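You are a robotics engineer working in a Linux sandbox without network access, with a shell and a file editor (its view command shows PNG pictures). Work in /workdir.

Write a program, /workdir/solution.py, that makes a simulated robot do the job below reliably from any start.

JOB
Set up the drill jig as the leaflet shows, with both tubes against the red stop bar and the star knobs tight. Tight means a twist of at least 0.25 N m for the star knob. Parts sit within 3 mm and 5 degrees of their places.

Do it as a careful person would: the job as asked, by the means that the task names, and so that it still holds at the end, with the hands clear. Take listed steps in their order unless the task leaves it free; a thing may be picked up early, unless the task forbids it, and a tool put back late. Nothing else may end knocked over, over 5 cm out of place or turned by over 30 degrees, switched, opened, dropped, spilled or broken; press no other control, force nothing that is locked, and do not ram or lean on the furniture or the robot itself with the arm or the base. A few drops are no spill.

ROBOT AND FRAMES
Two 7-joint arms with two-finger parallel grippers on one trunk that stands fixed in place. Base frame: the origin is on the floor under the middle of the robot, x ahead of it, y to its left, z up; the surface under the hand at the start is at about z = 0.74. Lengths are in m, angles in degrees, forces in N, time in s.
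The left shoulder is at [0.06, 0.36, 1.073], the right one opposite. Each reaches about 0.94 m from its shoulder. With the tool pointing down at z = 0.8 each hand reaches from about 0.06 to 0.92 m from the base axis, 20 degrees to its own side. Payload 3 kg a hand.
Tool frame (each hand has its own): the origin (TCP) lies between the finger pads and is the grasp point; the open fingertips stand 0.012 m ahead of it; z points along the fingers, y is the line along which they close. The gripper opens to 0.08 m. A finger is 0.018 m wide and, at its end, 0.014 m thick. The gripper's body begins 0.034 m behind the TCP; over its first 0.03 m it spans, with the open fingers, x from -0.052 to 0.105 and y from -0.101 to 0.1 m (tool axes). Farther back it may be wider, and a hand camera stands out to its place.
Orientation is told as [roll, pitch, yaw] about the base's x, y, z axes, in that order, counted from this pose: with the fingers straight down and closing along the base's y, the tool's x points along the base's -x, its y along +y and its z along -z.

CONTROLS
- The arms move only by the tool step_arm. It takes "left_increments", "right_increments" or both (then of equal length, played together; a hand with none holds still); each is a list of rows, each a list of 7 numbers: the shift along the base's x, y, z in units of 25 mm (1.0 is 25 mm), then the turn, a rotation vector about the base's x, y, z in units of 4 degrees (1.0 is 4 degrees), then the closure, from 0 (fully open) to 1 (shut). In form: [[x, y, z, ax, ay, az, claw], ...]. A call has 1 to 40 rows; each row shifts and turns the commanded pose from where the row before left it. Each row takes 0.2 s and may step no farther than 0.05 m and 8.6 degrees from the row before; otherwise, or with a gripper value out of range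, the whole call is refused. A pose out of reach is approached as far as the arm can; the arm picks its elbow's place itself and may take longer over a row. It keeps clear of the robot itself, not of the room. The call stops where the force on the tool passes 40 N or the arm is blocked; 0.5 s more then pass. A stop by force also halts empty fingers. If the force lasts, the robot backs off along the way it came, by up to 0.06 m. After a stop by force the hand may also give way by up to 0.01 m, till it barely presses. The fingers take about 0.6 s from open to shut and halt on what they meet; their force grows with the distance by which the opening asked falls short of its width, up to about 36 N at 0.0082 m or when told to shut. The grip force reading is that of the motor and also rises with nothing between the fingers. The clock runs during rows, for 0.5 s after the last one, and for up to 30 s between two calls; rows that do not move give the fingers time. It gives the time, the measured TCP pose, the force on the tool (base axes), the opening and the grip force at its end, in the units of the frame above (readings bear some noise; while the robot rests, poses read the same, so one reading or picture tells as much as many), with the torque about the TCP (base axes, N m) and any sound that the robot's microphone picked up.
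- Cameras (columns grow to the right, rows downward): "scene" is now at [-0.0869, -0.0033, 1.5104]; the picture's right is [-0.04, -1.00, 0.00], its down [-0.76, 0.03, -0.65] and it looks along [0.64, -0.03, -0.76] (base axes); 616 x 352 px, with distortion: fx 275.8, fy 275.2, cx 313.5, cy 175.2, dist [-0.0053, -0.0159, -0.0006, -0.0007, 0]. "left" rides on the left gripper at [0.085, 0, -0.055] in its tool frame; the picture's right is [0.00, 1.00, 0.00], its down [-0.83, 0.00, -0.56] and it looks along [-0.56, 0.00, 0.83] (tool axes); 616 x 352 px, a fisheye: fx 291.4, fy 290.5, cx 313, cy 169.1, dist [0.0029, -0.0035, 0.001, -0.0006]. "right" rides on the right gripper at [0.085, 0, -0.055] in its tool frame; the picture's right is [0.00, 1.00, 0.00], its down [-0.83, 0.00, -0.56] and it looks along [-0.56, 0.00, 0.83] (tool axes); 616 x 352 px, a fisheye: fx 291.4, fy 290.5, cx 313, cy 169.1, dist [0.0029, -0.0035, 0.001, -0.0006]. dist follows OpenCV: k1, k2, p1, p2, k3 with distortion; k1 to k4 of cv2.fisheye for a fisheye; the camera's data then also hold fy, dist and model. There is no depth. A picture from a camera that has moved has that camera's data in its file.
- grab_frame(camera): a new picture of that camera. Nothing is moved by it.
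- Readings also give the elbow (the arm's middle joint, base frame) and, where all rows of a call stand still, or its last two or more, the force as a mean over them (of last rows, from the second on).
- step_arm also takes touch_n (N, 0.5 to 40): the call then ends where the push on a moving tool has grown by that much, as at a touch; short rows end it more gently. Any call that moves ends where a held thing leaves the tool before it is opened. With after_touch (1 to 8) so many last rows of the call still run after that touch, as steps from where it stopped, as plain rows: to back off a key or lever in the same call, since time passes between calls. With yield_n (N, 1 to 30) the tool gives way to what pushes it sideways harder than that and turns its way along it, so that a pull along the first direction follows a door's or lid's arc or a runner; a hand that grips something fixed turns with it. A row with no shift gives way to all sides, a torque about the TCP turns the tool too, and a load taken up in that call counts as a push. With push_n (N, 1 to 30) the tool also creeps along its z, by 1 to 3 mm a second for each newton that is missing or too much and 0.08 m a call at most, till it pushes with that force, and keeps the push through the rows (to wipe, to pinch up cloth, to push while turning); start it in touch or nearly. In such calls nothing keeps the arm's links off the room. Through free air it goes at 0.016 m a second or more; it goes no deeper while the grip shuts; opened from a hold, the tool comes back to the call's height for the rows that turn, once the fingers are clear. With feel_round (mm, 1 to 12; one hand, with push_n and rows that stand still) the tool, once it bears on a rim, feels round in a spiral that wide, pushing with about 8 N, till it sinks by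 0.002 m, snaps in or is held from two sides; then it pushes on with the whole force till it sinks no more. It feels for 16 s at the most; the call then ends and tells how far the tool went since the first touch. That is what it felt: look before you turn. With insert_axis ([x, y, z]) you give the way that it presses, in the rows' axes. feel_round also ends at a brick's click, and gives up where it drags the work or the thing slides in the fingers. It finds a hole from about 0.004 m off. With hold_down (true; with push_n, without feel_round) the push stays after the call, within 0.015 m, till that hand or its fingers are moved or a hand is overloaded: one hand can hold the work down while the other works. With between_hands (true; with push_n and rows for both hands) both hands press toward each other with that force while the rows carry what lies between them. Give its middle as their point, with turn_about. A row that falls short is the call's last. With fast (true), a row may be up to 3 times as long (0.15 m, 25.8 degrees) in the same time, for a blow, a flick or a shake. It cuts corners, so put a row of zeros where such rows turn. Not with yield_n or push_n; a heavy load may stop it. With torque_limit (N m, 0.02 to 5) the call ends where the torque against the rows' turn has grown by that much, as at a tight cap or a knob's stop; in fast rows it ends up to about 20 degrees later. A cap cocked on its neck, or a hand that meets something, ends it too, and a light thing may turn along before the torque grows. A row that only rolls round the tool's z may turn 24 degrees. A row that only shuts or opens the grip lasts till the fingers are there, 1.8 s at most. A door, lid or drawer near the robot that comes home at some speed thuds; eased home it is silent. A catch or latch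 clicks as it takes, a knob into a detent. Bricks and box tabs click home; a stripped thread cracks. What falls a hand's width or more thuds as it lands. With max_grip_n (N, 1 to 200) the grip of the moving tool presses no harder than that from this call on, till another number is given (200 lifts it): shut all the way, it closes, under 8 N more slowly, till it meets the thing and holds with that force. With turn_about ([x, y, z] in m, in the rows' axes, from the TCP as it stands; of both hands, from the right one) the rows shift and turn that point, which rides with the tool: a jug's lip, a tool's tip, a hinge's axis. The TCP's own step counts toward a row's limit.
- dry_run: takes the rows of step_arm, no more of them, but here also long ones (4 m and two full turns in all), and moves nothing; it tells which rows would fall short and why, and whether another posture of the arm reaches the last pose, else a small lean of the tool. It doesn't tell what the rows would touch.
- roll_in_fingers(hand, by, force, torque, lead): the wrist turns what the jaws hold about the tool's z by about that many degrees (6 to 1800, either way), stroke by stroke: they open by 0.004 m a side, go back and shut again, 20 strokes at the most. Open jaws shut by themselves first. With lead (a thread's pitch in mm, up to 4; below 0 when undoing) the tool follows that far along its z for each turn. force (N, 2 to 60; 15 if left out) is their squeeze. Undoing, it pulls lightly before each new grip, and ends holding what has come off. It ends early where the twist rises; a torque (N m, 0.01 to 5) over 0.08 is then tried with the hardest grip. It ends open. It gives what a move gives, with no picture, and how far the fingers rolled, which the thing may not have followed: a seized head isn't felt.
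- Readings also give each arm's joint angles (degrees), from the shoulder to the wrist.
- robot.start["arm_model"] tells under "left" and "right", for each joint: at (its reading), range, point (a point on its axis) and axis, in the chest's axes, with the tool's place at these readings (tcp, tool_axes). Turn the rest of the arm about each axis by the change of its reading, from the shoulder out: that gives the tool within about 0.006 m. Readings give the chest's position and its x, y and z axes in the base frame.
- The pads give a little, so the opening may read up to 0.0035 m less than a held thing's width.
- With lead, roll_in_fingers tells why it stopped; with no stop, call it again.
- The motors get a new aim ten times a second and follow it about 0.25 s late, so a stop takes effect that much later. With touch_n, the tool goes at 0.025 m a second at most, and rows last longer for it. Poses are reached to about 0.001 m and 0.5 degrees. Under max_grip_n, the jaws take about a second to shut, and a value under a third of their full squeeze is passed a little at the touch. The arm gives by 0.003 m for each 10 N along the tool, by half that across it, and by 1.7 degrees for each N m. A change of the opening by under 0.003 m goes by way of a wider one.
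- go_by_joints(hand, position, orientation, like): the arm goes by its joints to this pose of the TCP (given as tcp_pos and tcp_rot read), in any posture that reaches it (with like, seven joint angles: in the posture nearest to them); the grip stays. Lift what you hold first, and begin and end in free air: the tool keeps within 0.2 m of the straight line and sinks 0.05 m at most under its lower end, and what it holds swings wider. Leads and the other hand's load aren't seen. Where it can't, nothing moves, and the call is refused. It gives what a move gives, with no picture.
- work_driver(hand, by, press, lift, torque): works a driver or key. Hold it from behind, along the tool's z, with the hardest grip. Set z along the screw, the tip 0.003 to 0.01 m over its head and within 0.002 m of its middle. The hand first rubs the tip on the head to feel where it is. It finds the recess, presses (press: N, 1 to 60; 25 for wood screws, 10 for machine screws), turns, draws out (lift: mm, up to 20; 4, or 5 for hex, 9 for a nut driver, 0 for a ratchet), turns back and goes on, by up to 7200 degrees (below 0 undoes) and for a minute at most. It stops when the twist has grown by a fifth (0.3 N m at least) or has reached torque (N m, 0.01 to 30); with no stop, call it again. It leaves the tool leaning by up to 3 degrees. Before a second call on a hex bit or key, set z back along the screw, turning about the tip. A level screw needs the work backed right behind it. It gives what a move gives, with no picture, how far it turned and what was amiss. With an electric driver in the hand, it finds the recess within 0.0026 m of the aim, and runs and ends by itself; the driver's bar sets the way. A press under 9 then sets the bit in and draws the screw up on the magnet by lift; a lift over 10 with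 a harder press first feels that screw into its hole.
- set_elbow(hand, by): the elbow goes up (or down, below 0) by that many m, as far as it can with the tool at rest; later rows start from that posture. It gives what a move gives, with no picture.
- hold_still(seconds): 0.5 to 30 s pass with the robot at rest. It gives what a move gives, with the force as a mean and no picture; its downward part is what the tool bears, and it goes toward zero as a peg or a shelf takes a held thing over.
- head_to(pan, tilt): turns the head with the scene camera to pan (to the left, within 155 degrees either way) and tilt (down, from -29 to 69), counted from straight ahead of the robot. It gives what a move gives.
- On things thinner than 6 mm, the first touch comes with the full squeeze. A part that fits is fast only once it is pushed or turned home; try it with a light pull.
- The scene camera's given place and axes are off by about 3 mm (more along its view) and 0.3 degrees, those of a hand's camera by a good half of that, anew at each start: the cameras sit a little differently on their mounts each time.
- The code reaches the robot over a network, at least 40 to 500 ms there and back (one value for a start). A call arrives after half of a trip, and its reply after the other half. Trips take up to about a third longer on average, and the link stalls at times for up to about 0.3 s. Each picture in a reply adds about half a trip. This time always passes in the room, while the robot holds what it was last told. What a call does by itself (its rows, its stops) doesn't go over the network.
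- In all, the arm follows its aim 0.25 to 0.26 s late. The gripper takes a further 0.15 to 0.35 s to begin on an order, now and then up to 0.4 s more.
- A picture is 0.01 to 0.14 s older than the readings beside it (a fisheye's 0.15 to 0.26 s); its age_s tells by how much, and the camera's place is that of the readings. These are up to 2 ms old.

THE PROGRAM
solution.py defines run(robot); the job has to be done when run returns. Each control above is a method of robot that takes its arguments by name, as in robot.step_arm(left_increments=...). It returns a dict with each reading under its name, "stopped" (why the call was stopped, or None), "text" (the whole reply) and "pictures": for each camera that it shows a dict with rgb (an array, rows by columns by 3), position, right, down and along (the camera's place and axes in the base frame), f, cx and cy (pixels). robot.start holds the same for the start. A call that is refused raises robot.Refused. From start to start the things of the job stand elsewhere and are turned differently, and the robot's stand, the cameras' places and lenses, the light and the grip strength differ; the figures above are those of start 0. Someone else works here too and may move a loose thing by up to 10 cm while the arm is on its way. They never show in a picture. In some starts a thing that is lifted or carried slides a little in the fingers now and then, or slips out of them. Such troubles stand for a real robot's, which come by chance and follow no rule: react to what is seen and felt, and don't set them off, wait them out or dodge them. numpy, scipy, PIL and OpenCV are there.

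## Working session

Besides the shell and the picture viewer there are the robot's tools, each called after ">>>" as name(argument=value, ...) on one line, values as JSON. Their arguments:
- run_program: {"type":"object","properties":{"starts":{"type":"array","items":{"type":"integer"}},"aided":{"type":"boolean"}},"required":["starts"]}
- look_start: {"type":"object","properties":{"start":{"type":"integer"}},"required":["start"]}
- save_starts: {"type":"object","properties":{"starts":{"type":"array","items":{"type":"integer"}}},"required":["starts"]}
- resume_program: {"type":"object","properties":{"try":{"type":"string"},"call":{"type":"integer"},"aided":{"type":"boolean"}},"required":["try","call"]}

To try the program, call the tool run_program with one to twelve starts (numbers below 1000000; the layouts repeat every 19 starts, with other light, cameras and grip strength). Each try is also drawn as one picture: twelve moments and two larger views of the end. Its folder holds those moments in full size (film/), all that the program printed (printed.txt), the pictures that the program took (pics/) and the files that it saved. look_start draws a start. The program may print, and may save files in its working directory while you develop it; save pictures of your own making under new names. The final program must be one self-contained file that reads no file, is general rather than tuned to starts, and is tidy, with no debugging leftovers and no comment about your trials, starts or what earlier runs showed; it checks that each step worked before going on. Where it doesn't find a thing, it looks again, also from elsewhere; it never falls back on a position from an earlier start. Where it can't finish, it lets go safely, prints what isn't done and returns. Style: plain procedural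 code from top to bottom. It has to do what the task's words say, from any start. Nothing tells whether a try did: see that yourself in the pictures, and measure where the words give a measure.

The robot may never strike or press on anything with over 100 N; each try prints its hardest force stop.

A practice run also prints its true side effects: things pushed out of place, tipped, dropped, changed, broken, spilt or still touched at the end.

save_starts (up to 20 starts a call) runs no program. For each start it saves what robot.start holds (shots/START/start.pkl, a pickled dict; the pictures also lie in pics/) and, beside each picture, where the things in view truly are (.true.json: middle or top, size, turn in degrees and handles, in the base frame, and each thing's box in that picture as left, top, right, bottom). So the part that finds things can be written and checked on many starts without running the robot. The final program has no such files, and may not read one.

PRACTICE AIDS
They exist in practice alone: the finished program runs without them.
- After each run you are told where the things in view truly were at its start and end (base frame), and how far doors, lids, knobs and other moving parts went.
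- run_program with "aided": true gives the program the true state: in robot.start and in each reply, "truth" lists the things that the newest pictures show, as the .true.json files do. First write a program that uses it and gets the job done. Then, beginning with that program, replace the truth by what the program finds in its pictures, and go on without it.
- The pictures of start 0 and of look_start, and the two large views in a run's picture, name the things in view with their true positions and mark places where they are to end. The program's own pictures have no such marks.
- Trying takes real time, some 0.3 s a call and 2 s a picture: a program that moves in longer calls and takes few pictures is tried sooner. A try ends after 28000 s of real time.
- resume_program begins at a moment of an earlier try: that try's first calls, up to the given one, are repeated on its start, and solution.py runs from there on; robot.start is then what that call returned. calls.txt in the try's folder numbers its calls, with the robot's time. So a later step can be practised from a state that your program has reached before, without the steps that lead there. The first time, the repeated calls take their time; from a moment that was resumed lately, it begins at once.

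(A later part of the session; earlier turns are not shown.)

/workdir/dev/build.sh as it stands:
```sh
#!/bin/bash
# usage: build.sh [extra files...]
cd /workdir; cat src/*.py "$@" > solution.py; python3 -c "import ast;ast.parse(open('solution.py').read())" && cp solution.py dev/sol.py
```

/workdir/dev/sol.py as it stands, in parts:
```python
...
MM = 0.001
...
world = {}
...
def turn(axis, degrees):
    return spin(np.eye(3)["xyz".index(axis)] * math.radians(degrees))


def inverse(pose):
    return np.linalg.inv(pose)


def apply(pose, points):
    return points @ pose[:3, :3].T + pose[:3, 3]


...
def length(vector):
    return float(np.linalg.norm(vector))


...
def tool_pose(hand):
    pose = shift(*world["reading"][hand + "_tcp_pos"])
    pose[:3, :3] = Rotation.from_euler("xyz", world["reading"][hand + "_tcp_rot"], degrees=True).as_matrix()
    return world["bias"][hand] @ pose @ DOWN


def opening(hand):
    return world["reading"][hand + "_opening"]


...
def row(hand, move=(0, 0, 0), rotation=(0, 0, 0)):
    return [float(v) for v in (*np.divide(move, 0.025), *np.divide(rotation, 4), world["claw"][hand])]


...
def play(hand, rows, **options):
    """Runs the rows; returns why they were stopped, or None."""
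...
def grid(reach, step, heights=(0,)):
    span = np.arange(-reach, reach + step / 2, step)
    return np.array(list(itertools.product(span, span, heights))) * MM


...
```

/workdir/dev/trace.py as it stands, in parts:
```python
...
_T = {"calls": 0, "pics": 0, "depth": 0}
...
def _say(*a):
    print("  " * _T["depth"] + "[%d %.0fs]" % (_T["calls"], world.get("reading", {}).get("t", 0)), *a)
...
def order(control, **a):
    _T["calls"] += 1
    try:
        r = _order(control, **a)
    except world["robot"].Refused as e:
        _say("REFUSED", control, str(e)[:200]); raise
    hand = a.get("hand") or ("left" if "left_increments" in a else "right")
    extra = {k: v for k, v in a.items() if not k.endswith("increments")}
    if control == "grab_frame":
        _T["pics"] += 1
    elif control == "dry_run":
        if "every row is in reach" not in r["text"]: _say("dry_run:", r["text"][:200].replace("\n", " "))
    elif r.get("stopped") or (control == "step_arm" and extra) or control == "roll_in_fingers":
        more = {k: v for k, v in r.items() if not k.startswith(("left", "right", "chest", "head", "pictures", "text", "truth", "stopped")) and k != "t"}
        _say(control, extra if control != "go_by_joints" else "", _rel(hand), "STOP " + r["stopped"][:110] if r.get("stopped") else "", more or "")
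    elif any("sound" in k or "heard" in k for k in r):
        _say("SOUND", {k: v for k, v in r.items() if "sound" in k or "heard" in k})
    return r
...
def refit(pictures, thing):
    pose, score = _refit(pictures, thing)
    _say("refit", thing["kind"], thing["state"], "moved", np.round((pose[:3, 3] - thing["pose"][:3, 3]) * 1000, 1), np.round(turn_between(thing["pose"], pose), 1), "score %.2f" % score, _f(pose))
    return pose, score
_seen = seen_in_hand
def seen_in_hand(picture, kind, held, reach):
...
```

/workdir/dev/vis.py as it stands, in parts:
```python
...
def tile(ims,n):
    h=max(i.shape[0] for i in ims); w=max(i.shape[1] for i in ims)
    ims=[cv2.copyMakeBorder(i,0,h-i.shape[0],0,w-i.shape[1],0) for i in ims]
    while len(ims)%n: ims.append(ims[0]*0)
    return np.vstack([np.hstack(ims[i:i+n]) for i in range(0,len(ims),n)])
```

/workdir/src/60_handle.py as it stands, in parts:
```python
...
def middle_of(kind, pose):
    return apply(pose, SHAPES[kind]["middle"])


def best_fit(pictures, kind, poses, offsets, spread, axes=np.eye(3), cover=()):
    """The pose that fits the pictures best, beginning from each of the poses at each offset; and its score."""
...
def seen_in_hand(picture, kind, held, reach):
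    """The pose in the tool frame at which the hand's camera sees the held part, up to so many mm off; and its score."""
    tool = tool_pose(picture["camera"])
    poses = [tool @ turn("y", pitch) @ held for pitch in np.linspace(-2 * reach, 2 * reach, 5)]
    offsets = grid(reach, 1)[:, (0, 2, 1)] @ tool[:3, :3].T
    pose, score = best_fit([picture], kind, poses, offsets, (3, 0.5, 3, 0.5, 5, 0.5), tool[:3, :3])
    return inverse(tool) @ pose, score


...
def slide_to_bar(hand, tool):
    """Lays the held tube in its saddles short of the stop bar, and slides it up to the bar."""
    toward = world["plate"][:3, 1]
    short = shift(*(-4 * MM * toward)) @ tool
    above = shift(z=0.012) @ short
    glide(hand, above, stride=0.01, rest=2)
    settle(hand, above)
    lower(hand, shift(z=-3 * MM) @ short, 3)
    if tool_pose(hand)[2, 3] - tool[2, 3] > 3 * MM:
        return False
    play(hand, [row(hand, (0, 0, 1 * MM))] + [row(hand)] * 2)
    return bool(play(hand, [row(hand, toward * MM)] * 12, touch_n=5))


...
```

```bash
cd /workdir && sed -n '/missing/,/\[286/p' runs/014_start7/printed.txt | cut -c1-230 | head -120
```

```text
[94 142s] missing {}
[94 142s] do_step (saddle, 34, 80, 0, 90)
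  [94 142s] plan  -> (saddle:looseP[695.2, 114.7, 740.0][0.0, -0.0, 24.3], {left c0.3 w44 P[695.2, 114.7, 757.5][0.0, 0.0, -65.7]}, {left c0.0 w31 P[604.0, 131.5, 773.5][0.0, 0.0, -179.9]}, True) cpu0.0
  [94 142s] pick_up 
    [98 164s] refit saddle loose moved [-0.2  0.3  0. ] [-0.  -0.  -0.2] score 0.88 P[695.0, 115.0, 740.0][-0.0, 0.0, 24.1]
    [104 172s] step_arm {'touch_n': 5} P[125.0, 63.3, 0.7][0.0, 0.0, -66.0] F[-0.1, 0.8, -0.2] T[-0.02, 0.02, 0.01] op44.0 g0  
  [105 174s] pick_up  -> P[0.1, 0.0, 16.7][-180.0, 0.0, -90.0] cpu0.1
  [106 174s] in hand saddle moved [ 0.   0.6 -1.8] [-0.1 -1.3  0.2] score 0.62 P[125.0, 63.2, 0.8][0.0, 0.0, -66.0] F[0.8, -0.9, -0.3] T[0.02, -0.03, 0.03] op24.0 g44
  [106 174s] carry 
  [108 181s] carry  -> True cpu0.0
  [109 181s] in hand saddle moved [-6.2  0.1 -4.9] [-0.  -7.1  0. ] score 0.22 P[33.9, 80.2, 47.3][-0.1, -0.4, -179.7] F[0.1, 0.2, -1.9] T[0.02, -0.01, 0.01] op24.0 g44
  [109 181s] press_home 
    [116 188s] step_arm {'touch_n': 6} P[35.2, 79.1, 16.6][0.4, 0.1, 179.8] F[1.2, -2.3, -0.3] T[-0.01, 0.01, -0.03] op24.0 g44 STOP stopped in row 5 (left hand): the force on the tool changed by as much as was asked; the commande
  [116 188s] press_home  -> True cpu0.0
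  [120 192s] refit saddle fitted moved [-0.7 -0.   0. ] [-0.  -0.  -0.5] score 0.53 P[603.4, 131.5, 756.0][-0.0, 0.0, 89.6]
[120 192s] do_step  -> True cpu0.4
[120 192s] do_step (saddle, 34, -80, 0, 90)
  [120 192s] plan  -> (saddle:looseP[576.3, 340.1, 740.0][0.0, 0.0, 23.4], {left c0.0 w44 P[576.3, 340.1, 757.5][-0.0, 0.0, -66.6]}, {left c0.0 w31 P[604.4, -28.5, 773.6][-0.0, -0.0, 0.1]}, True) cpu0.1
  [120 192s] pick_up 
    [125 200s] refit saddle loose moved [-3.2  3.1 -0. ] [-0.   0.  -4.7] score 0.00 P[573.1, 343.2, 740.0][0.0, 0.0, 18.7]
  [125 200s] pick_up  -> None cpu0.1
  [125 200s] find_again 
  [134 211s] find_again  -> None cpu1.5
  [134 211s] plan  -> (saddle:looseP[429.9, 265.9, 740.0][-0.0, -0.0, 149.5], {left c0.3 w44 P[429.9, 265.9, 757.5][0.0, -0.0, 59.5]}, {left c0.0 w31 P[604.4, -28.5, 773.6][-0.0, -0.0, 0.1]}, True) cpu0.0
  [134 211s] pick_up 
    [139 220s] refit saddle loose moved [-0.4  1.3  0. ] [0.  0.  1.5] score 0.86 P[429.5, 267.2, 740.0][-0.0, -0.0, 151.0]
    [143 227s] step_arm {'touch_n': 5} P[-139.3, 215.9, 1.4][0.4, 0.2, 60.8] F[-0.3, -0.4, 0.6] T[0.01, 0.0, -0.02] op43.9 g0  
  [145 229s] pick_up  -> P[-0.2, 0.0, 17.0][-180.0, 0.0, -90.0] cpu0.1
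  [146 229s] in hand saddle moved [ 0.4  0.5 -1.7] [-0.1 -1.1  0.1] score 0.69 P[-140.3, 215.9, 1.3][0.0, -0.1, 61.3] F[-0.5, -0.2, -0.1] T[0.02, 0.03, -0.01] op23.8 g44
  [146 229s] carry 
  [148 236s] carry  -> True cpu0.0
  [149 236s] in hand saddle moved [-6.2  0.3 -0.5] [-0.1  4.4  0.1] score 0.27 P[34.3, -80.2, 48.8][-0.3, -0.2, -0.0] F[-0.7, 0.0, -2.4] T[-0.02, 0.01, 0.01] op23.8 g44
  [149 236s] press_home 
    [152 240s] step_arm {'touch_n': 6} P[33.6, -80.3, 27.7][0.2, -0.2, -0.0] F[2.4, -1.9, -0.5] T[-0.03, -0.01, 0.05] op23.8 g44 STOP stopped in row 3 (left hand): the force on the tool changed by as much as was asked; the command
    [153 242s] step_arm {'push_n': 15, 'insert_axis': [0, 0, -1]} P[34.8, -81.1, 16.9][0.2, -0.3, -0.0] F[-0.2, 2.0, 15.2] T[0.12, 0.2, 0.04] op23.8 g44  
  [153 242s] press_home  -> True cpu0.0
  [157 247s] refit saddle fitted moved [-0.5  0.3  0. ] [-0.  -0.   0.1] score 0.61 P[603.9, -28.2, 756.1][0.0, -0.0, -89.8]
[157 247s] do_step  -> True cpu2.0
[157 247s] do_step (saddle, -34, 80, 0, 90)
  [157 247s] plan  -> (saddle:looseP[462.4, 431.4, 740.0][0.0, -0.0, 132.5], {left c0.0 w44 P[462.4, 431.4, 757.5][0.0, 0.0, 42.5]}, {left c0.0 w31 P[536.0, 131.3, 773.4][0.0, 0.0, -179.9]}, True) cpu0.1
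  [157 247s] pick_up 
    [162 254s] refit saddle loose moved [0. 1. 0.] [-0.  -0.   0.5] score 0.86 P[462.4, 432.4, 740.0][0.0, -0.0, 133.1]
    [164 259s] step_arm {'touch_n': 5} P[-106.6, 382.0, 1.2][-0.3, 0.1, 43.0] F[0.6, 0.4, 0.4] T[0.0, 0.0, 0.01] op44.4 g0  
  [170 264s] pick_up  -> P[0.4, 0.0, 17.1][-180.0, 0.0, -90.0] cpu0.1
  [171 264s] in hand saddle moved [-2.   0.6  0.8] [-0.1 -2.6  0.2] score 0.50 P[-106.7, 381.4, 1.5][0.2, -0.2, 43.0] F[-0.6, 0.0, 0.2] T[0.09, 0.01, 0.0] op23.7 g44
  [171 264s] carry 
    [172 264s] dry_run: left hand would fall short: row 20, 21, 22, 23, 24, 25 (row 20: joint 7 at its end (1 is at the shoulder); short by 0.005 m and 2.0 degrees; another posture of the arm reaches the last pose)
    [173 264s] dry_run: left hand would fall short: row 20, 21, 22, 23, 24, 25 (row 20: joint 7 at its end (1 is at the shoulder); short by 0.008 m and 3.0 degrees; another posture of the arm reaches the last pose)
    [174 264s] dry_run: left hand would fall short: row 20, 21, 22, 23, 24, 25 (row 20: joint 7 at its end (1 is at the shoulder); short by 0.012 m and 4.0 degrees; another posture of the arm reaches the last pose)
  [177 277s] carry  -> True cpu0.0
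  [178 277s] in hand saddle moved [-4.8 -0.2  5.7] [ 0.   1.2 -0.1] score 0.44 P[-35.5, 78.6, 48.9][-0.0, 0.1, 179.8] F[0.3, 0.5, -2.1] T[-0.02, 0.0, 0.01] op23.6 g44
  [178 277s] press_home 
    [181 280s] step_arm {'touch_n': 6} P[-34.8, 79.7, 28.1][-0.0, 0.1, -179.7] F[-0.3, -0.1, -0.4] T[-0.01, -0.03, 0.02] op23.6 g44 STOP stopped in row 3 (left hand): the force on the tool changed by as much as was asked; the comm
    [182 283s] step_arm {'push_n': 15, 'insert_axis': [0, 0, -1]} P[-35.1, 79.1, 16.9][0.2, -0.0, -179.9] F[-7.2, -0.4, 13.5] T[-0.06, 0.15, -0.02] op23.6 g44  
  [182 283s] press_home  -> True cpu0.0
  [186 288s] refit saddle fitted moved [-0.1  0.2  0. ] [0.  0.  0.1] score 0.56 P[536.0, 131.5, 755.9][-0.0, 0.0, 90.2]
[186 288s] do_step  -> True cpu0.4
[186 288s] do_step (saddle, -34, -80, 0, 90)
  [186 288s] plan  -> (saddle:looseP[490.0, 315.8, 740.0][-0.0, 0.0, 13.3], {left c0.0 w44 P[490.0, 315.8, 757.5][-0.0, -0.0, -76.7]}, {left c0.0 w31 P[536.4, -28.7, 773.5][0.0, 0.0, -179.9]}, True) cpu0.1
  [186 288s] pick_up 
    [191 295s] refit saddle loose moved [0.5 0.6 0. ] [-0.  -0.  -0.3] score 0.86 P[490.5, 316.3, 740.0][-0.0, 0.0, 13.0]
    [195 301s] step_arm {'touch_n': 5} P[-80.4, 264.9, 1.0][-0.0, 0.0, -77.3] F[-1.1, -0.6, -1.0] T[0.01, 0.0, 0.02] op43.5 g0  
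  [197 304s] pick_up  -> P[0.2, 0.0, 18.1][-180.0, 0.0, -90.0] cpu0.1
  [198 304s] in hand saddle moved [ 0.3  0.5 -2.3] [-0.1 -1.3  0.1] score 0.64 P[-79.3, 264.9, 2.2][-0.0, 0.0, -77.3] F[-0.2, 0.4, 0.5] T[0.05, 0.0, 0.02] op23.6 g45
  [198 304s] carry 
  [200 311s] carry  -> True cpu0.0
  [201 311s] in hand saddle moved [-4.2 -0.1 -6.1] [ 0. -5. -0.] score 0.24 P[-35.8, -81.7, 48.4][0.2, 0.3, -179.7] F[-0.8, 0.5, -1.8] T[0.01, 0.04, 0.02] op23.6 g44
  [201 311s] press_home 
    [207 317s] step_arm {'touch_n': 6} P[-34.0, -80.8, 28.7][-0.0, 0.3, 180.0] F[1.6, 0.2, -0.9] T[-0.03, 0.02, 0.02] op23.6 g44 STOP stopped in row 4 (left hand): the force on the tool changed by as much as was asked; the command
    [208 319s] step_arm {'push_n': 15, 'insert_axis': [0, 0, -1]} P[-33.0, -81.0, 18.1][-0.0, 0.3, 180.0] F[1.5, 0.2, 12.6] T[0.06, 0.18, -0.05] op23.6 g44  
  [208 319s] press_home  -> True cpu0.0
  [212 324s] refit saddle fitted moved [-1. -0.  0.] [ 0.  -0.   0.3] score 0.48 P[535.4, -28.7, 756.0][-0.0, 0.0, 90.4]
[212 324s] do_step  -> True cpu0.4
[212 324s] do_step (stop bar, 0, 108.5, 0, 90)
  [212 324s] plan  -> (stop bar:looseP[657.4, 296.2, 740.0][0.0, -0.0, 170.0], {left c0.0 w36 P[657.4, 296.2, 782.0][-0.0, -0.0, -100.0]}, {left c0.0 w23 P[570.0, 159.9, 797.9][0.0, 0.0, -179.9]}, True) cpu0.1
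  [212 324s] pick_up 
    [217 332s] refit stop bar loose moved [0.3 0.6 0. ] [ 0.  -0.   0.2] score 1.03 P[657.7, 296.8, 740.0][0.0, -0.0, 170.2]
    [222 339s] step_arm {'touch_n': 5} P[88.4, 245.7, 25.3][0.2, 0.1, -99.8] F[0.7, -0.3, 0.2] T[0.0, 0.0, 0.0] op36.3 g0  
  [223 341s] pick_up  -> P[-0.6, 0.0, 41.1][-180.0, 0.0, -90.0] cpu0.1
  [224 341s] in hand stop bar moved [-1.1  0.1  1. ] [0.2 1.8 0.1] score 0.99 P[88.4, 246.0, 24.9][0.3, 0.1, -100.1] F[-0.2, -0.4, -0.7] T[0.05, -0.04, -0.02] op16.0 g44
  [224 341s] carry 
  [226 348s] carry  -> True cpu0.0
  [227 348s] in hand stop bar moved [-6.1 -0.1  6.3] [ 0.  -3.8 -0.1] score 0.56 P[0.8, 109.0, 71.6][-0.1, -0.0, 180.0] F[-0.7, -0.1, -1.6] T[0.0, -0.01, 0.02] op16.0 g44
  [227 348s] press_home 
    [230 351s] step_arm {'touch_n': 6} P[1.2, 108.1, 52.2][-0.1, -0.0, -179.9] F[1.1, -0.9, -0.5] T[0.01, 0.02, 0.05] op16.0 g44 STOP stopped in row 4 (left hand): the force on the tool changed by as much as was asked; the command
    [231 354s] step_arm {'push_n': 15, 'insert_axis': [0, 0, -1]} P[2.5, 107.4, 41.0][-0.0, 0.1, 180.0] F[1.2, 1.1, 13.5] T[0.02, 0.11, -0.03] op16.0 g44  
  [231 354s] press_home  -> True cpu0.0
  [235 358s] refit stop bar fitted moved [ 0.2 -0.1  0. ] [-0.  -0.  -0.2] score 1.03 P[570.2, 159.8, 755.9][-0.0, 0.0, 90.0]
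[235 358s] do_step  -> True cpu0.4
[235 358s] do_step (tube, 34, 0, 34.2, 0)
  [235 358s] plan  -> (tube:looseP[744.6, -277.4, 756.7][0.9, 0.0, 76.8], {right c0.0 w45 P[744.7, -277.4, 761.2][0.0, 0.9, -13.2]}, {right c0.0 w32 P[604.2, 51.5, 794.7][0.0, 0.0, 90.1]}, True) cpu0.1
  [235 358s] pick_up 
    [241 369s] refit tube loose moved [-1.1  0.7 -0. ] [ 0.   0.  -0.1] score 0.89 P[743.5, -276.7, 756.7][0.9, 0.0, 76.8]
    [248 378s] step_arm {'touch_n': 5} P[173.4, -328.4, 5.0][-0.1, 0.9, -13.4] F[0.7, -0.3, -0.4] T[0.01, -0.01, -0.01] op44.6 g0  
  [251 382s] pick_up  -> P[-0.3, 0.0, 4.9][-180.0, 0.0, -90.0] cpu0.1
  [252 382s] in hand tube moved [1.7 0.1 1.6] [-0.  -2.5  0.2] score 0.39 P[172.5, -328.5, 4.2][-0.1, 0.7, -13.4] F[0.9, 0.0, -0.5] T[-0.06, -0.21, 0.01] op24.3 g44
  [252 382s] carry 
  [254 389s] carry  -> True cpu0.0
  [255 389s] in hand tube moved [ 7.1 -0.1  4.2] [-0.  12.2 -0.1] score 0.34 P[33.0, 0.7, 67.8][0.3, 0.3, 90.2] F[-0.4, 0.0, -2.5] T[0.0, 0.0, 0.0] op24.3 g44
  [255 389s] slide_to_bar 
    [257 392s] step_arm {'touch_n': 3} P[33.5, -4.6, 40.2][-0.1, -0.1, 89.9] F[0.1, -0.5, -2.1] T[0.0, 0.0, -0.01] op24.3 g44 STOP stopped in row 4 (right hand): the force on the tool changed by as much as was asked; the commanded
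    [259 395s] step_arm {'touch_n': 5} P[33.7, 2.3, 41.1][-0.2, 0.3, 89.8] F[-0.4, -1.5, -3.8] T[-0.03, -0.02, 0.0] op24.3 g44 STOP stopped in row 9 (right hand): the force on the tool changed by as much as was asked; the commande
  [259 395s] slide_to_bar  -> True cpu0.0
  [263 399s] refit tube fitted moved [0.3 3.6 0. ] [0.  0.  0.1] score 0.85 P[604.5, 55.1, 790.2][-0.0, 0.0, 0.2]
[263 399s] do_step  -> True cpu0.4
[263 399s] do_step (tube, -34, 0, 34.2, 0)
  [263 399s] plan  -> (tube:looseP[590.8, -248.9, 771.5][0.1, -0.0, 0.2], {right c0.0 w45 P[590.8, -248.9, 776.0][0.0, -0.1, 90.2]}, {right c0.0 w32 P[536.2, 51.3, 794.7][0.0, 0.0, 90.1]}, True) cpu0.1
  [263 399s] pick_up 
    [268 406s] refit tube loose moved [-0.2 -1.  -0. ] [-0.   0.   0.1] score 0.79 P[590.6, -249.9, 771.5][0.1, -0.0, 0.3]
    [271 412s] step_arm {'touch_n': 5} P[20.4, -301.5, 21.3][-0.1, -0.1, 90.2] F[-0.7, -0.5, 0.0] T[0.02, 0.01, -0.03] op44.8 g0  
  [275 416s] pick_up  -> P[-0.1, 0.0, 4.2][-180.0, 0.0, -90.0] cpu0.1
  [276 416s] in hand tube moved [ 1.  -0.1 -0.1] [ 0.   0.4 -0. ] score 0.43 P[19.3, -301.5, 19.3][0.0, -0.1, 90.1] F[-1.7, 0.8, -1.0] T[-0.11, -0.01, -0.18] op24.2 g44
  [276 416s] carry 
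  [278 422s] carry  -> True cpu0.0
  [279 422s] in hand tube moved [-2.1 -0.4  3.6] [-0.   0.1 -0.2] score 0.48 P[-35.3, 0.8, 67.8][0.0, -0.1, 90.2] F[-0.3, -0.3, -2.0] T[0.0, 0.01, 0.04] op24.2 g44
  [279 422s] slide_to_bar 
    [282 426s] step_arm {'touch_n': 3} P[-33.8, -3.6, 41.9][0.0, -0.1, 90.0] F[-0.1, -1.1, -3.4] T[0.01, -0.03, 0.04] op24.2 g44 STOP stopped in row 4 (right hand): the force on the tool changed by as much as was asked; the comman
  [282 426s] slide_to_bar  -> False cpu0.0
  [286 430s] refit tube fitted moved [0.2 1.  0. ] [-0.  0.  0.] score 0.82 P[536.4, 52.3, 790.2][-0.0, 0.0, 0.2]
    [385 564s] missing {}
```

View /workdir/runs/014_start7/film.png

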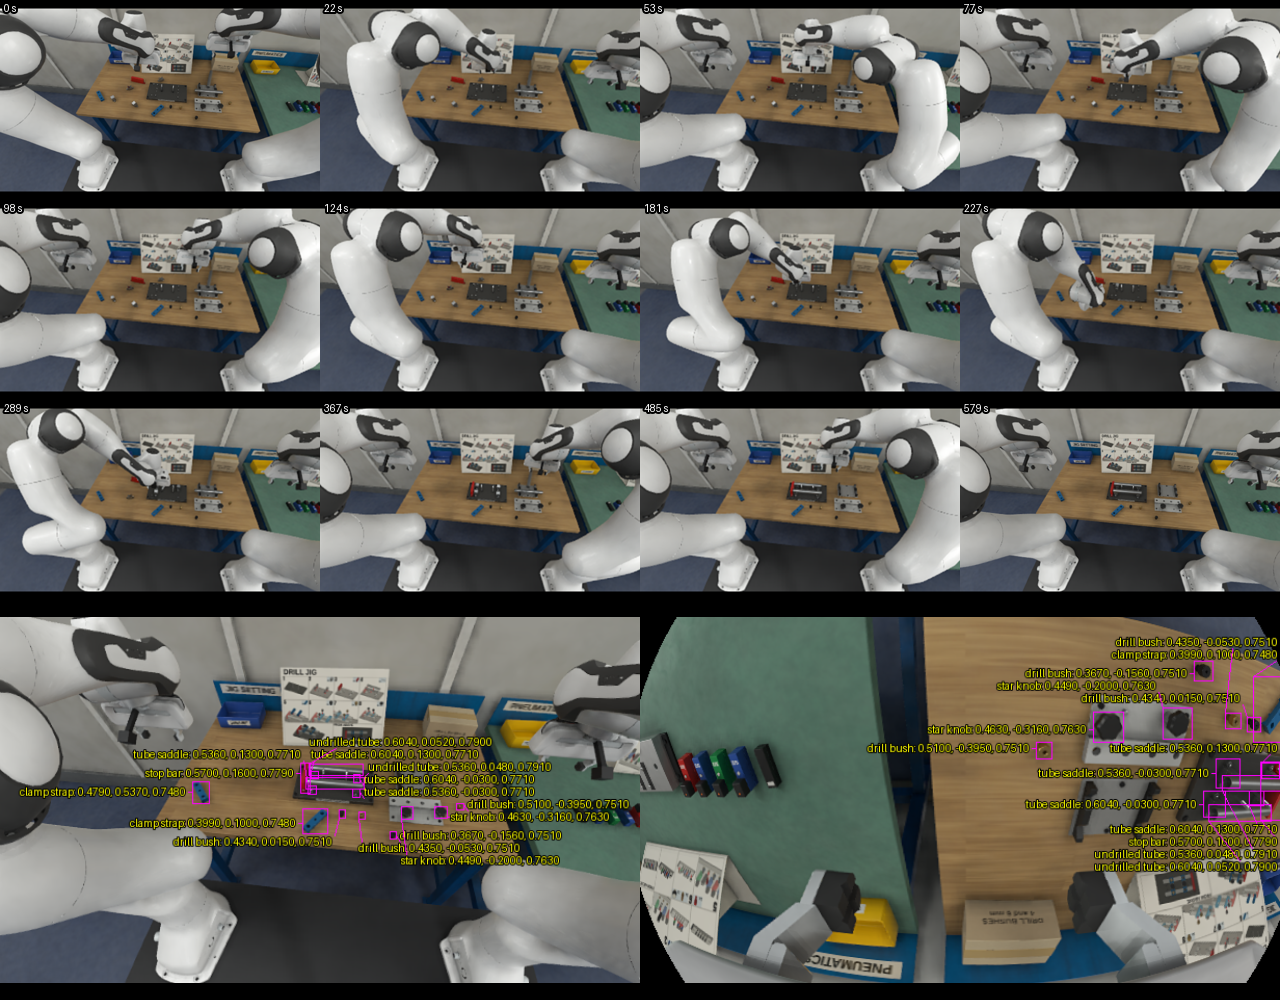

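```bash
cd /workdir && ls runs/014_start7/pics | head -100 | tr '\n' ' '; python3 - <<'EOF'
import cv2,sys
sys.path.insert(0,'dev'); import vis,glob
fs=[glob.glob(f'runs/014_start7/pics/{n:03d}_*.png') for n in (98,106,109,120,224,227,252,255)]
print(fs)
cv2.imwrite('my/a.png',vis.tile([cv2.imread(f[0]) for f in fs if f],2))
EOF
```

```text
000_left.json 000_left.png 000_right.json 000_right.png 000_scene.json 000_scene.png 003_scene.json 003_scene.png 007_left.json 007_left.png 012_left.json 012_left.png 017_left.json 017_left.png 022_left.json 022_left.png 037_right.json 037_right.png 042_right.json 042_right.png 047_right.json 047_right.png 053_right.json 053_right.png 068_right.json 068_right.png 071_right.json 071_right.png 075_right.json 075_right.png 080_right.json 080_right.png 085_right.json 085_right.png 089_right.json 089_right.png 096_left.json 096_left.png 099_left.json 099_left.png 103_left.json 103_left.png 108_left.json 108_left.png 112_left.json 112_left.png 116_left.json 116_left.png 121_left.json 121_left.png 130_left.json 130_left.png 134_left.json 134_left.png 146_left.json 146_left.png 151_left.json 151_left.png 157_left.json 157_left.png 161_left.json 161_left.png 167_left.json 167_left.png 175_left.json 175_left.png 178_left.json 178_left.png 187_left.json 187_left.png 193_left.json 193_left.png 202_left.json 202_left.png 210_left.json 210_left.png 218_left.json 218_left.png 224_left.json 224_left.png 231_left.json 231_left.png 235_left.json 235_left.png 246_left.json 246_left.png 252_left.json 252_left.png 259_left.json 259_left.png 263_left.json 263_left.png 271_left.json 271_left.png 278_right.json 278_right.png 289_right.json 289_right.png 293_right.json 293_right.png [[], [], [], [], ['runs/014_start7/pics/224_left.png'], [], ['runs/014_start7/pics/252_left.png'],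 []]
```

```bash
cd /workdir && head -30 runs/014_start7/calls.txt | cut -c1-150; python3 - <<'EOF'
import cv2,sys
sys.path.insert(0,'dev'); import vis,glob
fs=[glob.glob(f'runs/014_start7/pics/{n:03d}_*.png') for n in (121,130,134,146,259,263,289,293)]
cv2.imwrite('my/a.png',vis.tile([cv2.imread(f[0]) for f in fs if f],2))
EOF
```

```text
1 1.8 s go_by_joints
2 3.4 s go_by_joints
3 3.5 s grab_frame
4 8.5 s go_by_joints
5 10.8 s step_arm
6 10.9 s grab_frame
7 11.9 s step_arm
8 14.9 s go_by_joints
9 16.7 s step_arm
10 16.8 s grab_frame
11 18.0 s step_arm
12 20.4 s go_by_joints
13 22.0 s step_arm
14 22.1 s grab_frame
15 23.1 s step_arm
16 29.1 s go_by_joints
17 30.7 s step_arm
18 30.8 s grab_frame
19 32.6 s step_arm
20 33.6 s step_arm
21 35.5 s go_by_joints
22 37.9 s step_arm
23 40.1 s step_arm
24 41.2 s step_arm
25 43.0 s step_arm
26 44.5 s step_arm
27 47.0 s go_by_joints
28 50.1 s go_by_joints
29 51.7 s step_arm
30 51.8 s grab_frame
```

View /workdir/my/a.png

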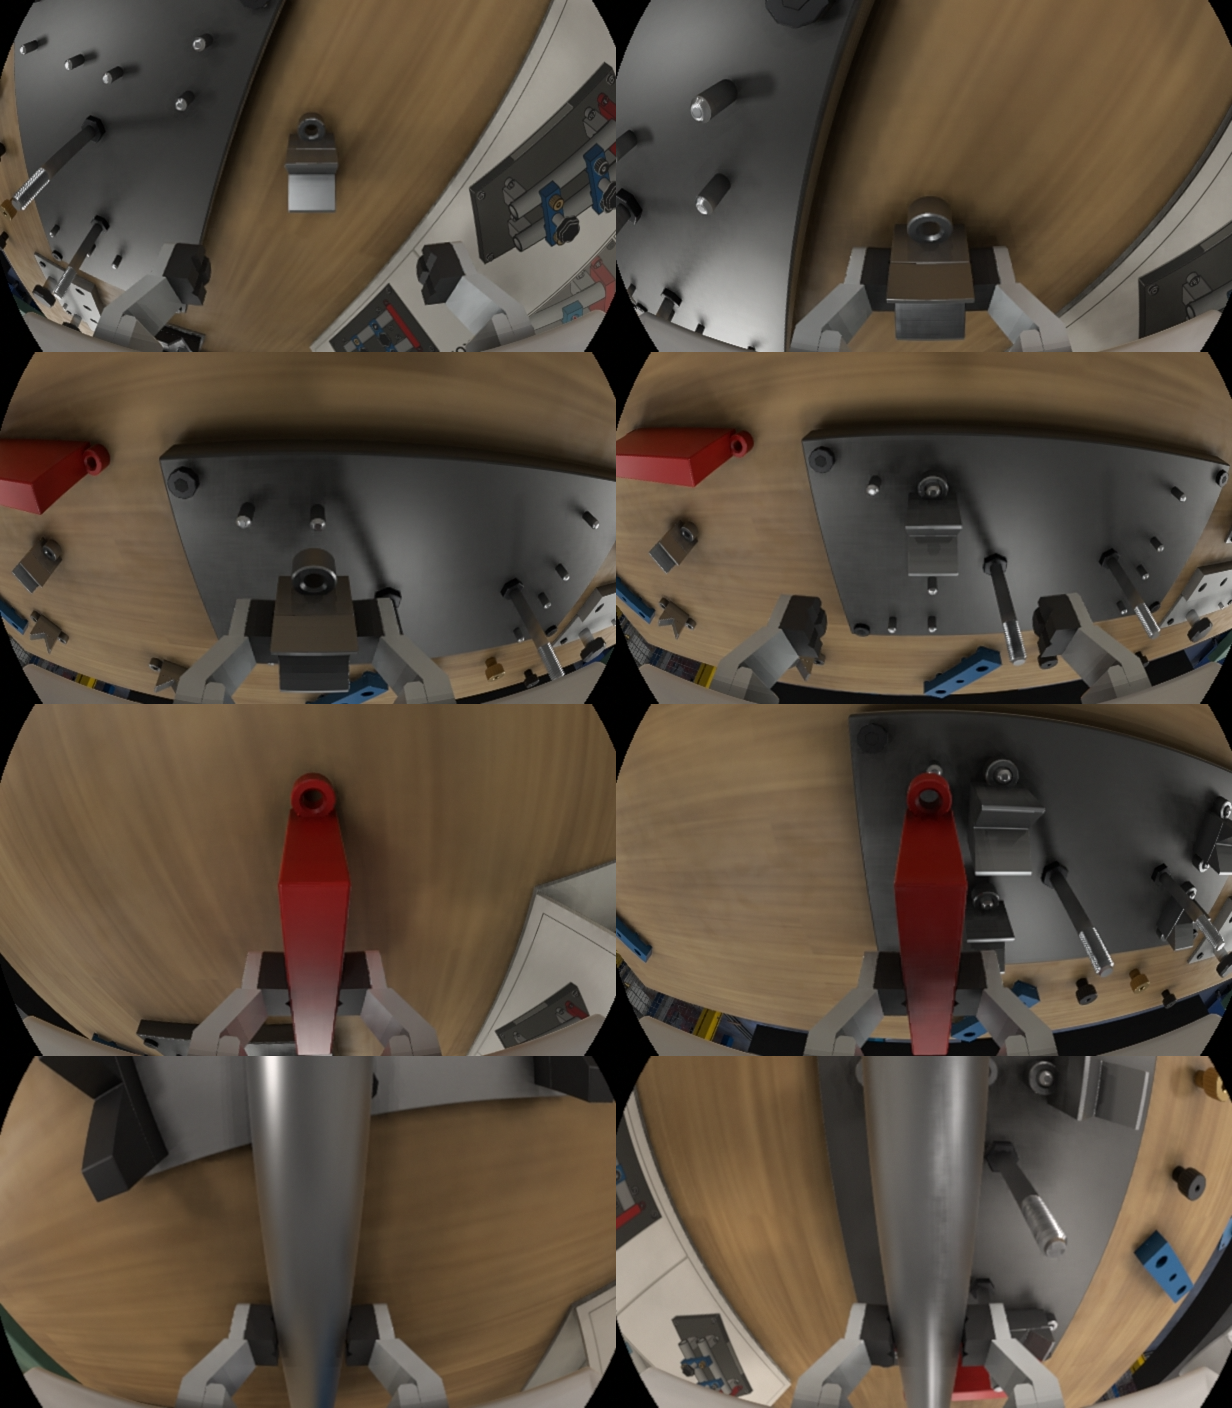

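```bash
cd /workdir && python3 - <<'EOF'
p='src/60_handle.py'; s=open(p).read()
s=s.replace('''    if tool_pose(hand)[2, 3] - tool[2, 3] > 3 * MM:
        return False
    play(hand, [row(hand, (0, 0, 1 * MM))] + [row(hand)] * 2)
''','''    if tool_pose(hand)[2, 3] - tool[2, 3] > 6 * MM:
        return False
''')
s=s.replace('''    poses = [tool @ turn("y", pitch) @ held for pitch in np.linspace(-2 * reach, 2 * reach, 5)]
    offsets = grid(reach, 1)[:, (0, 2, 1)] @ tool[:3, :3].T
    pose, score = best_fit([picture], kind, poses, offsets, (3, 0.5, 3, 0.5, 5, 0.5), tool[:3, :3])
''','''    pose, score = best_fit([picture], kind, [tool @ held], np.zeros((1, 3)), (3, 0.5, 3, 0.5, 5, 0.5), tool[:3, :3])
''')
open(p,'w').write(s)
p='dev/trace.py'; s=open(p).read()
s=s.replace('''    return pose, score
_stock''','''    tr = _truth(kind, tool_pose(picture["camera"])[:3, 3]); tool = tool_pose(picture["camera"])
    if tr: _say("   TRUE in hand", np.round((apply(inverse(tool), np.array(tr["centre"])) - middle_of(kind, held)) * 1000, 1), "tilt", tr["tilt"], "yaw", tr["yaw"])
    _T.setdefault("hands", []).append(dict(pic={k: picture[k] for k in ("rgb", "f", "fy", "cx", "cy", "dist", "model", "camera", "given", "pose", "free")}, kind=kind, held=held, tool=tool, reach=reach, truth=tr, wood=dict(world["wood"]), opening=opening(picture["camera"])))
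    pickle.dump(_T["hands"][-1], open("hand_%02d.pkl" % len(_T["hands"]), "wb"))
    return pose, score
def _truth(kind, near):
    things = [t for t in world["reading"].get("truth") or [] if kind.split()[-1] in t["name"].split()[-1]]
    return min(things, key=lambda t: length(np.array(t["centre"]) - near)) if things else None
_stock''')
s=s.replace('''STOP " + r["stopped"][:110]''','''STOP " + r["stopped"].replace("the force on the tool changed by as much as was asked", "touch").split("; the commanded")[0][:150]''')
open(p,'w').write(s)
EOF
dev/build.sh dev/trace.py
```

```text
(no output)
```

>>> run_program(starts=[7,9], aided=true)

```text
start 7: the program ran to its end; ended at 1104 s after 484 calls; force stops 0; side effects: none; picture: runs/015_start7/film.png
truly, at the start (base frame, m): tube saddle middle [0.429, 0.266, 0.755], turned -30.0 degrees; tube saddle middle [0.695, 0.113, 0.755], turned -156.0 degrees; tube saddle middle [0.576, 0.339, 0.755], turned 24.0 degrees; tube saddle middle [0.462, 0.431, 0.755], turned -47.0 degrees; stop bar middle [0.657, 0.295, 0.762], turned 170.0 degrees; undrilled tube middle [0.59, -0.25, 0.77], turned -90.0 degrees; undrilled tube middle [0.744, -0.278, 0.755], turned -13.0 degrees; clamp strap middle [0.479, 0.537, 0.748], turned -48.0 degrees; drill bush middle [0.367, -0.156, 0.751], turned 78.0 degrees; drill bush middle [0.434, 0.015, 0.751], turned 21.0 degrees; clamp strap middle [0.399, 0.1, 0.748], turned -125.0 degrees; drill bush middle [0.435, -0.053, 0.751], turned -30.0 degrees; drill bush middle [0.51, -0.395, 0.751], turned 110.0 degrees; star knob middle [0.449, -0.2, 0.763], turned -90.0 degrees; star knob middle [0.463, -0.316, 0.763], turned -58.0 degrees; leaflet middle [0.881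, 0.086, 0.873], turned -86.0 degrees
truly, at the end (base frame, m): tube saddle middle [0.536, 0.13, 0.771], turned 90.0 degrees; tube saddle middle [0.604, 0.13, 0.771], turned 90.0 degrees; tube saddle middle [0.604, -0.03, 0.771], turned 90.0 degrees; tube saddle middle [0.536, -0.03, 0.771], turned 90.0 degrees; stop bar middle [0.57, 0.159, 0.779], turned -90.0 degrees; undrilled tube middle [0.536, 0.051, 0.79], turned -90.0 degrees; undrilled tube middle [0.604, 0.051, 0.79], turned 90.0 degrees; clamp strap middle [0.57, 0.008, 0.806], turned 89.0 degrees; drill bush middle [0.603, 0.092, 0.815], turned 5.0 degrees; drill bush middle [0.536, 0.092, 0.815], turned -171.0 degrees; clamp strap middle [0.569, 0.092, 0.806], turned 90.0 degrees; drill bush middle [0.536, 0.009, 0.815], turned 22.0 degrees; drill bush middle [0.604, 0.008, 0.815], turned -24.0 degrees; star knob middle [0.57, 0.092, 0.833], turned 30.0 degrees; star knob middle [0.57, 0.008, 0.833], turned -37.0 degrees
 'strokes': 6}
  [452 871s] screw_on  -> True cpu0.2
  [456 874s] refit star knob fitted moved [-0.4  0.3  0. ] [ -0.   -0.  -11.4] score 0.64 P[569.7, 93.8, 814.9][0.0, -0.0, -146.3]
[456 874s] do_step  -> True cpu0.6
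[456 874s] do_step (star knob, 0, -42, 58.7, 0)
  [456 874s] plan  -> (star knob:looseP[463.6, -314.9, 745.2][-0.0, -0.0, 2.9], {right c0.1 w54 P[463.6, -314.9, 780.7][-0.0, -0.0, 32.9]}, {right c0.0 w41 P[570.4, 9.5, 850.4][-0.0, -0.0, -44.8]}, True) cpu0.1
  [456 874s] pick_up 
    [461 881s] refit star knob loose moved [-0.7  0.6  0. ] [ 0. -0.  0.] score 0.83 P[463.0, -314.3, 745.2][-0.0, -0.0, 3.0]
    [463 886s] step_arm {'touch_n': 5} P[-107.5, -365.3, 23.9][0.3, -0.0, 32.6] F[0.6, -0.3, 1.3] T[0.0, 0.0, 0.0] op53.9 g0  
  [466 890s] pick_up  -> P[-0.1, 0.0, 34.8][-180.0, 0.0, -90.0] cpu0.1
  [467 890s] in hand star knob moved [-0.7 -0.1  0. ] [-0.  -0.1  0. ] score 0.43 P[-108.3, -365.6, 23.2][0.2, 0.1, 32.7] F[1.2, -0.2, -0.5] T[0.0, -0.01, 0.02] op35.5 g44
  [467 890s]    TRUE in hand [ 0.  -1.8 -0.5] tilt 0 yaw -58.0
  [467 890s] carry 
  [469 896s] carry  -> True cpu0.0
  [470 896s] in hand star knob moved [-0.6 -0.1 -0.2] [ 0.1 -0.2 -0. ] score 0.52 P[1.0, -42.5, 125.4][-0.1, -0.2, -44.9] F[-0.1, -0.4, 0.1] T[0.04, 0.01, -0.01] op35.5 g44
  [470 896s]    TRUE in hand [-1.8 -1.6  0.3] tilt 0 yaw -135.0
  [470 896s] screw_on 
    [475 902s] step_arm {'touch_n': 4} P[0.2, -42.0, 102.7][0.0, -0.1, -44.9] F[0.3, 0.1, 0.7] T[0.03, 0.03, 0.01] op35.5 g44 STOP stopped in row 4 (right hand): touch 
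    [476 968s] roll_in_fingers {'hand': 'right', 'by': 1800, 'lead': 1.25, 'torque': 0.45, 'force': 20} P[-0.3, -41.2, 99.3][-0.8, -0.0, -95.8] F[0.0, 0.3, -0.2] T[0.02, 0.0, -0.03] op55.2 g0  {'fingers rolled': 950.0, 'strokes': 6}
    [477 1034s] roll_in_fingers {'hand': 'right', 'by': 1800, 'lead': 1.25, 'torque': 0.45, 'force': 20} P[-0.5, -40.9, 96.1][0.2, 0.5, -95.8] F[0.4, 0.7, 0.8] T[0.0, 0.01, 0.0] op55.2 g0  {'fingers rolled': 900.0, 'strokes': 6}
    [478 1096s] roll_in_fingers {'hand': 'right', 'by': 1800, 'lead': 1.25, 'torque': 0.45, 'force': 20} P[-0.3, -41.3, 94.5][0.2, -0.2, 38.2] F[-0.6, 0.3, 0.0] T[0.0, -0.03, -0.02] op55.3 g0 STOP the twist at the wrist rose to the torque asked for {'fingers rolled': 543.0, 'strokes': 6}
  [478 1096s] screw_on  -> True cpu0.1
  [482 1099s] refit star knob fitted moved [-0.6 -0.6  0. ] [ -0.    0.  -15.9] score 0.70 P[569.8, 8.9, 814.9][0.0, -0.0, -150.8]
[482 1099s] do_step  -> True cpu0.5

start 9: the program ran to its end; ended at 668 s after 378 calls; force stops 0; side effects: none; picture: runs/015_start9/film.png
truly, at the start (base frame, m): tube saddle middle [0.534, 0.277, 0.755], turned 20.0 degrees; tube saddle middle [0.493, 0.357, 0.755], turned 45.0 degrees; tube saddle middle [0.456, 0.234, 0.755], turned -7.0 degrees; tube saddle middle [0.612, 0.4, 0.755], turned 40.0 degrees; stop bar middle [0.744, 0.431, 0.762], turned -58.0 degrees; undrilled tube middle [0.69, -0.2, 0.77], turned -90.0 degrees; undrilled tube middle [0.837, -0.239, 0.752], turned -94.0 degrees; clamp strap middle [0.515, 0.559, 0.748], turned -102.0 degrees; drill bush middle [0.471, -0.046, 0.751], turned 164.0 degrees; drill bush middle [0.738, -0.089, 0.751], turned 170.0 degrees; clamp strap middle [0.615, 0.303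, 0.748], turned 147.0 degrees; drill bush middle [0.611, -0.322, 0.751], turned 26.0 degrees; drill bush middle [0.458, -0.174, 0.751], turned 51.0 degrees; star knob middle [0.536, -0.131, 0.763], turned 15.0 degrees; star knob middle [0.546, -0.209, 0.763], turned -152.0 degrees; leaflet middle [0.904, 0.098, 0.873], turned -92.0 degrees
truly, at the end (base frame, m): tube saddle middle [0.636, 0.18, 0.771], turned -90.0 degrees; tube saddle middle [0.636, 0.02, 0.771], turned 90.0 degrees; tube saddle middle [0.704, 0.18, 0.771], turned 90.0 degrees; tube saddle middle [0.704, 0.02, 0.771], turned 90.0 degrees; stop bar middle [0.67, 0.209, 0.778], turned -90.0 degrees; undrilled tube middle [0.636, 0.101, 0.791], turned -90.0 degrees; undrilled tube middle [0.704, 0.101, 0.79], turned -90.0 degrees; clamp strap middle [0.671, 0.142, 0.807], turned -89.0 degrees; drill bush middle [0.705, 0.143, 0.815], turned 24.0 degrees; drill bush middle [0.738, -0.089, 0.751], turned 170.0 degrees; clamp strap middle [0.671, 0.058, 0.807], turned 90.0 degrees; drill bush middle [0.611, -0.322, 0.751], turned 26.0 degrees; drill bush middle [0.458, -0.174, 0.751], turned 51.0 degrees; star knob middle [0.536, -0.131, 0.763], turned 15.0 degrees; star knob middle [0.546, -0.209, 0.763], turned -152.0 degrees
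_arm {'touch_n': 6} P[34.0, 41.9, 83.8][-0.2, -0.1, 45.2] F[1.0, -0.4, -0.2] T[-0.02, -0.03, 0.01] op17.2 g23 STOP stopped in row 4 (left hand): touch 
    [322 571s] step_arm {'push_n': 15, 'insert_axis': [0, 0, -1]} P[34.9, 41.6, 83.2][-0.4, -0.3, 45.2] F[-4.7, 0.5, 15.1] T[0.01, 0.03, -0.01] op17.2 g24  
    [328 578s] step_arm {'touch_n': 6} P[34.2, 42.1, 83.4][-0.2, -0.2, 45.4] F[0.5, 0.1, -0.3] T[0.0, 0.01, 0.0] op17.2 g23 STOP stopped in row 3 (left hand): touch 
    [329 581s] step_arm {'push_n': 15, 'insert_axis': [0, 0, -1], 'feel_round': 4} P[33.1, 42.6, 71.9][0.1, 0.0, 45.0] F[-0.7, -0.2, 1.2] T[-0.04, 0.01, 0.0] op17.2 g23 STOP stopped in row 8 (left hand): it sank and bears again, or is held from two sides {'the left tool went since the first touch': [-0.0006, 0.0006, -0.0104]}
  [329 581s] press_home  -> True cpu0.0
  [333 586s] refit black bush fitted moved [1.5 0.7 0. ] [ 0. -0. -0.] score 0.79 P[706.9, 142.5, 803.3][0.0, 0.1, -45.0]
[333 586s] do_step  -> True cpu0.5
[333 586s] do_step (black bush, -34, 42, 47.2, 0)
  [333 586s] plan  -> (black bush:looseP[739.0, -89.7, 740.1][0.0, -0.0, 0.7], {right c0.0 w38 P[739.0, -89.7, 765.9][-0.0, -0.0, 135.7]}, {right c0.8 w25 P[637.5, 141.7, 829.2][-0.0, -0.1, 135.0]}, True) cpu0.1
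  [333 586s] pick_up 
    [339 598s] refit black bush loose moved [1.  0.6 0. ] [0. 0. 0.] score 0.41 P[740.0, -89.1, 740.1][0.0, 0.0, 0.7]
  [339 598s] pick_up  -> None cpu0.1
  [339 598s] find_again 
  [348 612s] find_again  -> None cpu0.9
  [348 612s] plan  -> (black bush:looseP[739.8, -89.3, 740.1][0.0, -0.0, 0.1], {right c0.0 w38 P[739.8, -89.3, 765.9][-0.0, 0.0, 135.1]}, {right c0.8 w25 P[637.5, 141.7, 829.2][-0.0, -0.1, 135.0]}, True) cpu0.1
  [348 612s] pick_up 
    [353 622s] refit black bush loose moved [-0.2  0.4  0. ] [0. 0. 0.] score 0.37 P[739.6, -88.9, 740.1][0.0, 0.0, 0.1]
  [353 622s] pick_up  -> None cpu0.1
  [353 622s] find_again 
  [362 637s] find_again  -> None cpu0.9
  [362 637s] plan  -> (black bush:looseP[739.9, -89.3, 740.1][0.0, -0.0, -0.7], {right c0.0 w38 P[739.9, -89.3, 765.9][-0.0, 0.0, 134.3]}, {right c0.8 w25 P[637.5, 141.7, 829.2][-0.0, -0.1, 135.0]}, True) cpu0.1
  [362 637s] pick_up 
    [367 648s] refit black bush loose moved [-0.   0.6  0. ] [ 0.  0. -0.] score 0.32 P[739.8, -88.8, 740.1][0.0, 0.0, -0.7]
  [367 648s] pick_up  -> None cpu0.1
  [367 648s] find_again 
  [376 662s] find_again  -> None cpu1.0
[376 662s] do_step  -> False cpu3.3
Not done: ('black bush', -34, 42, 47.2, 0)
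```

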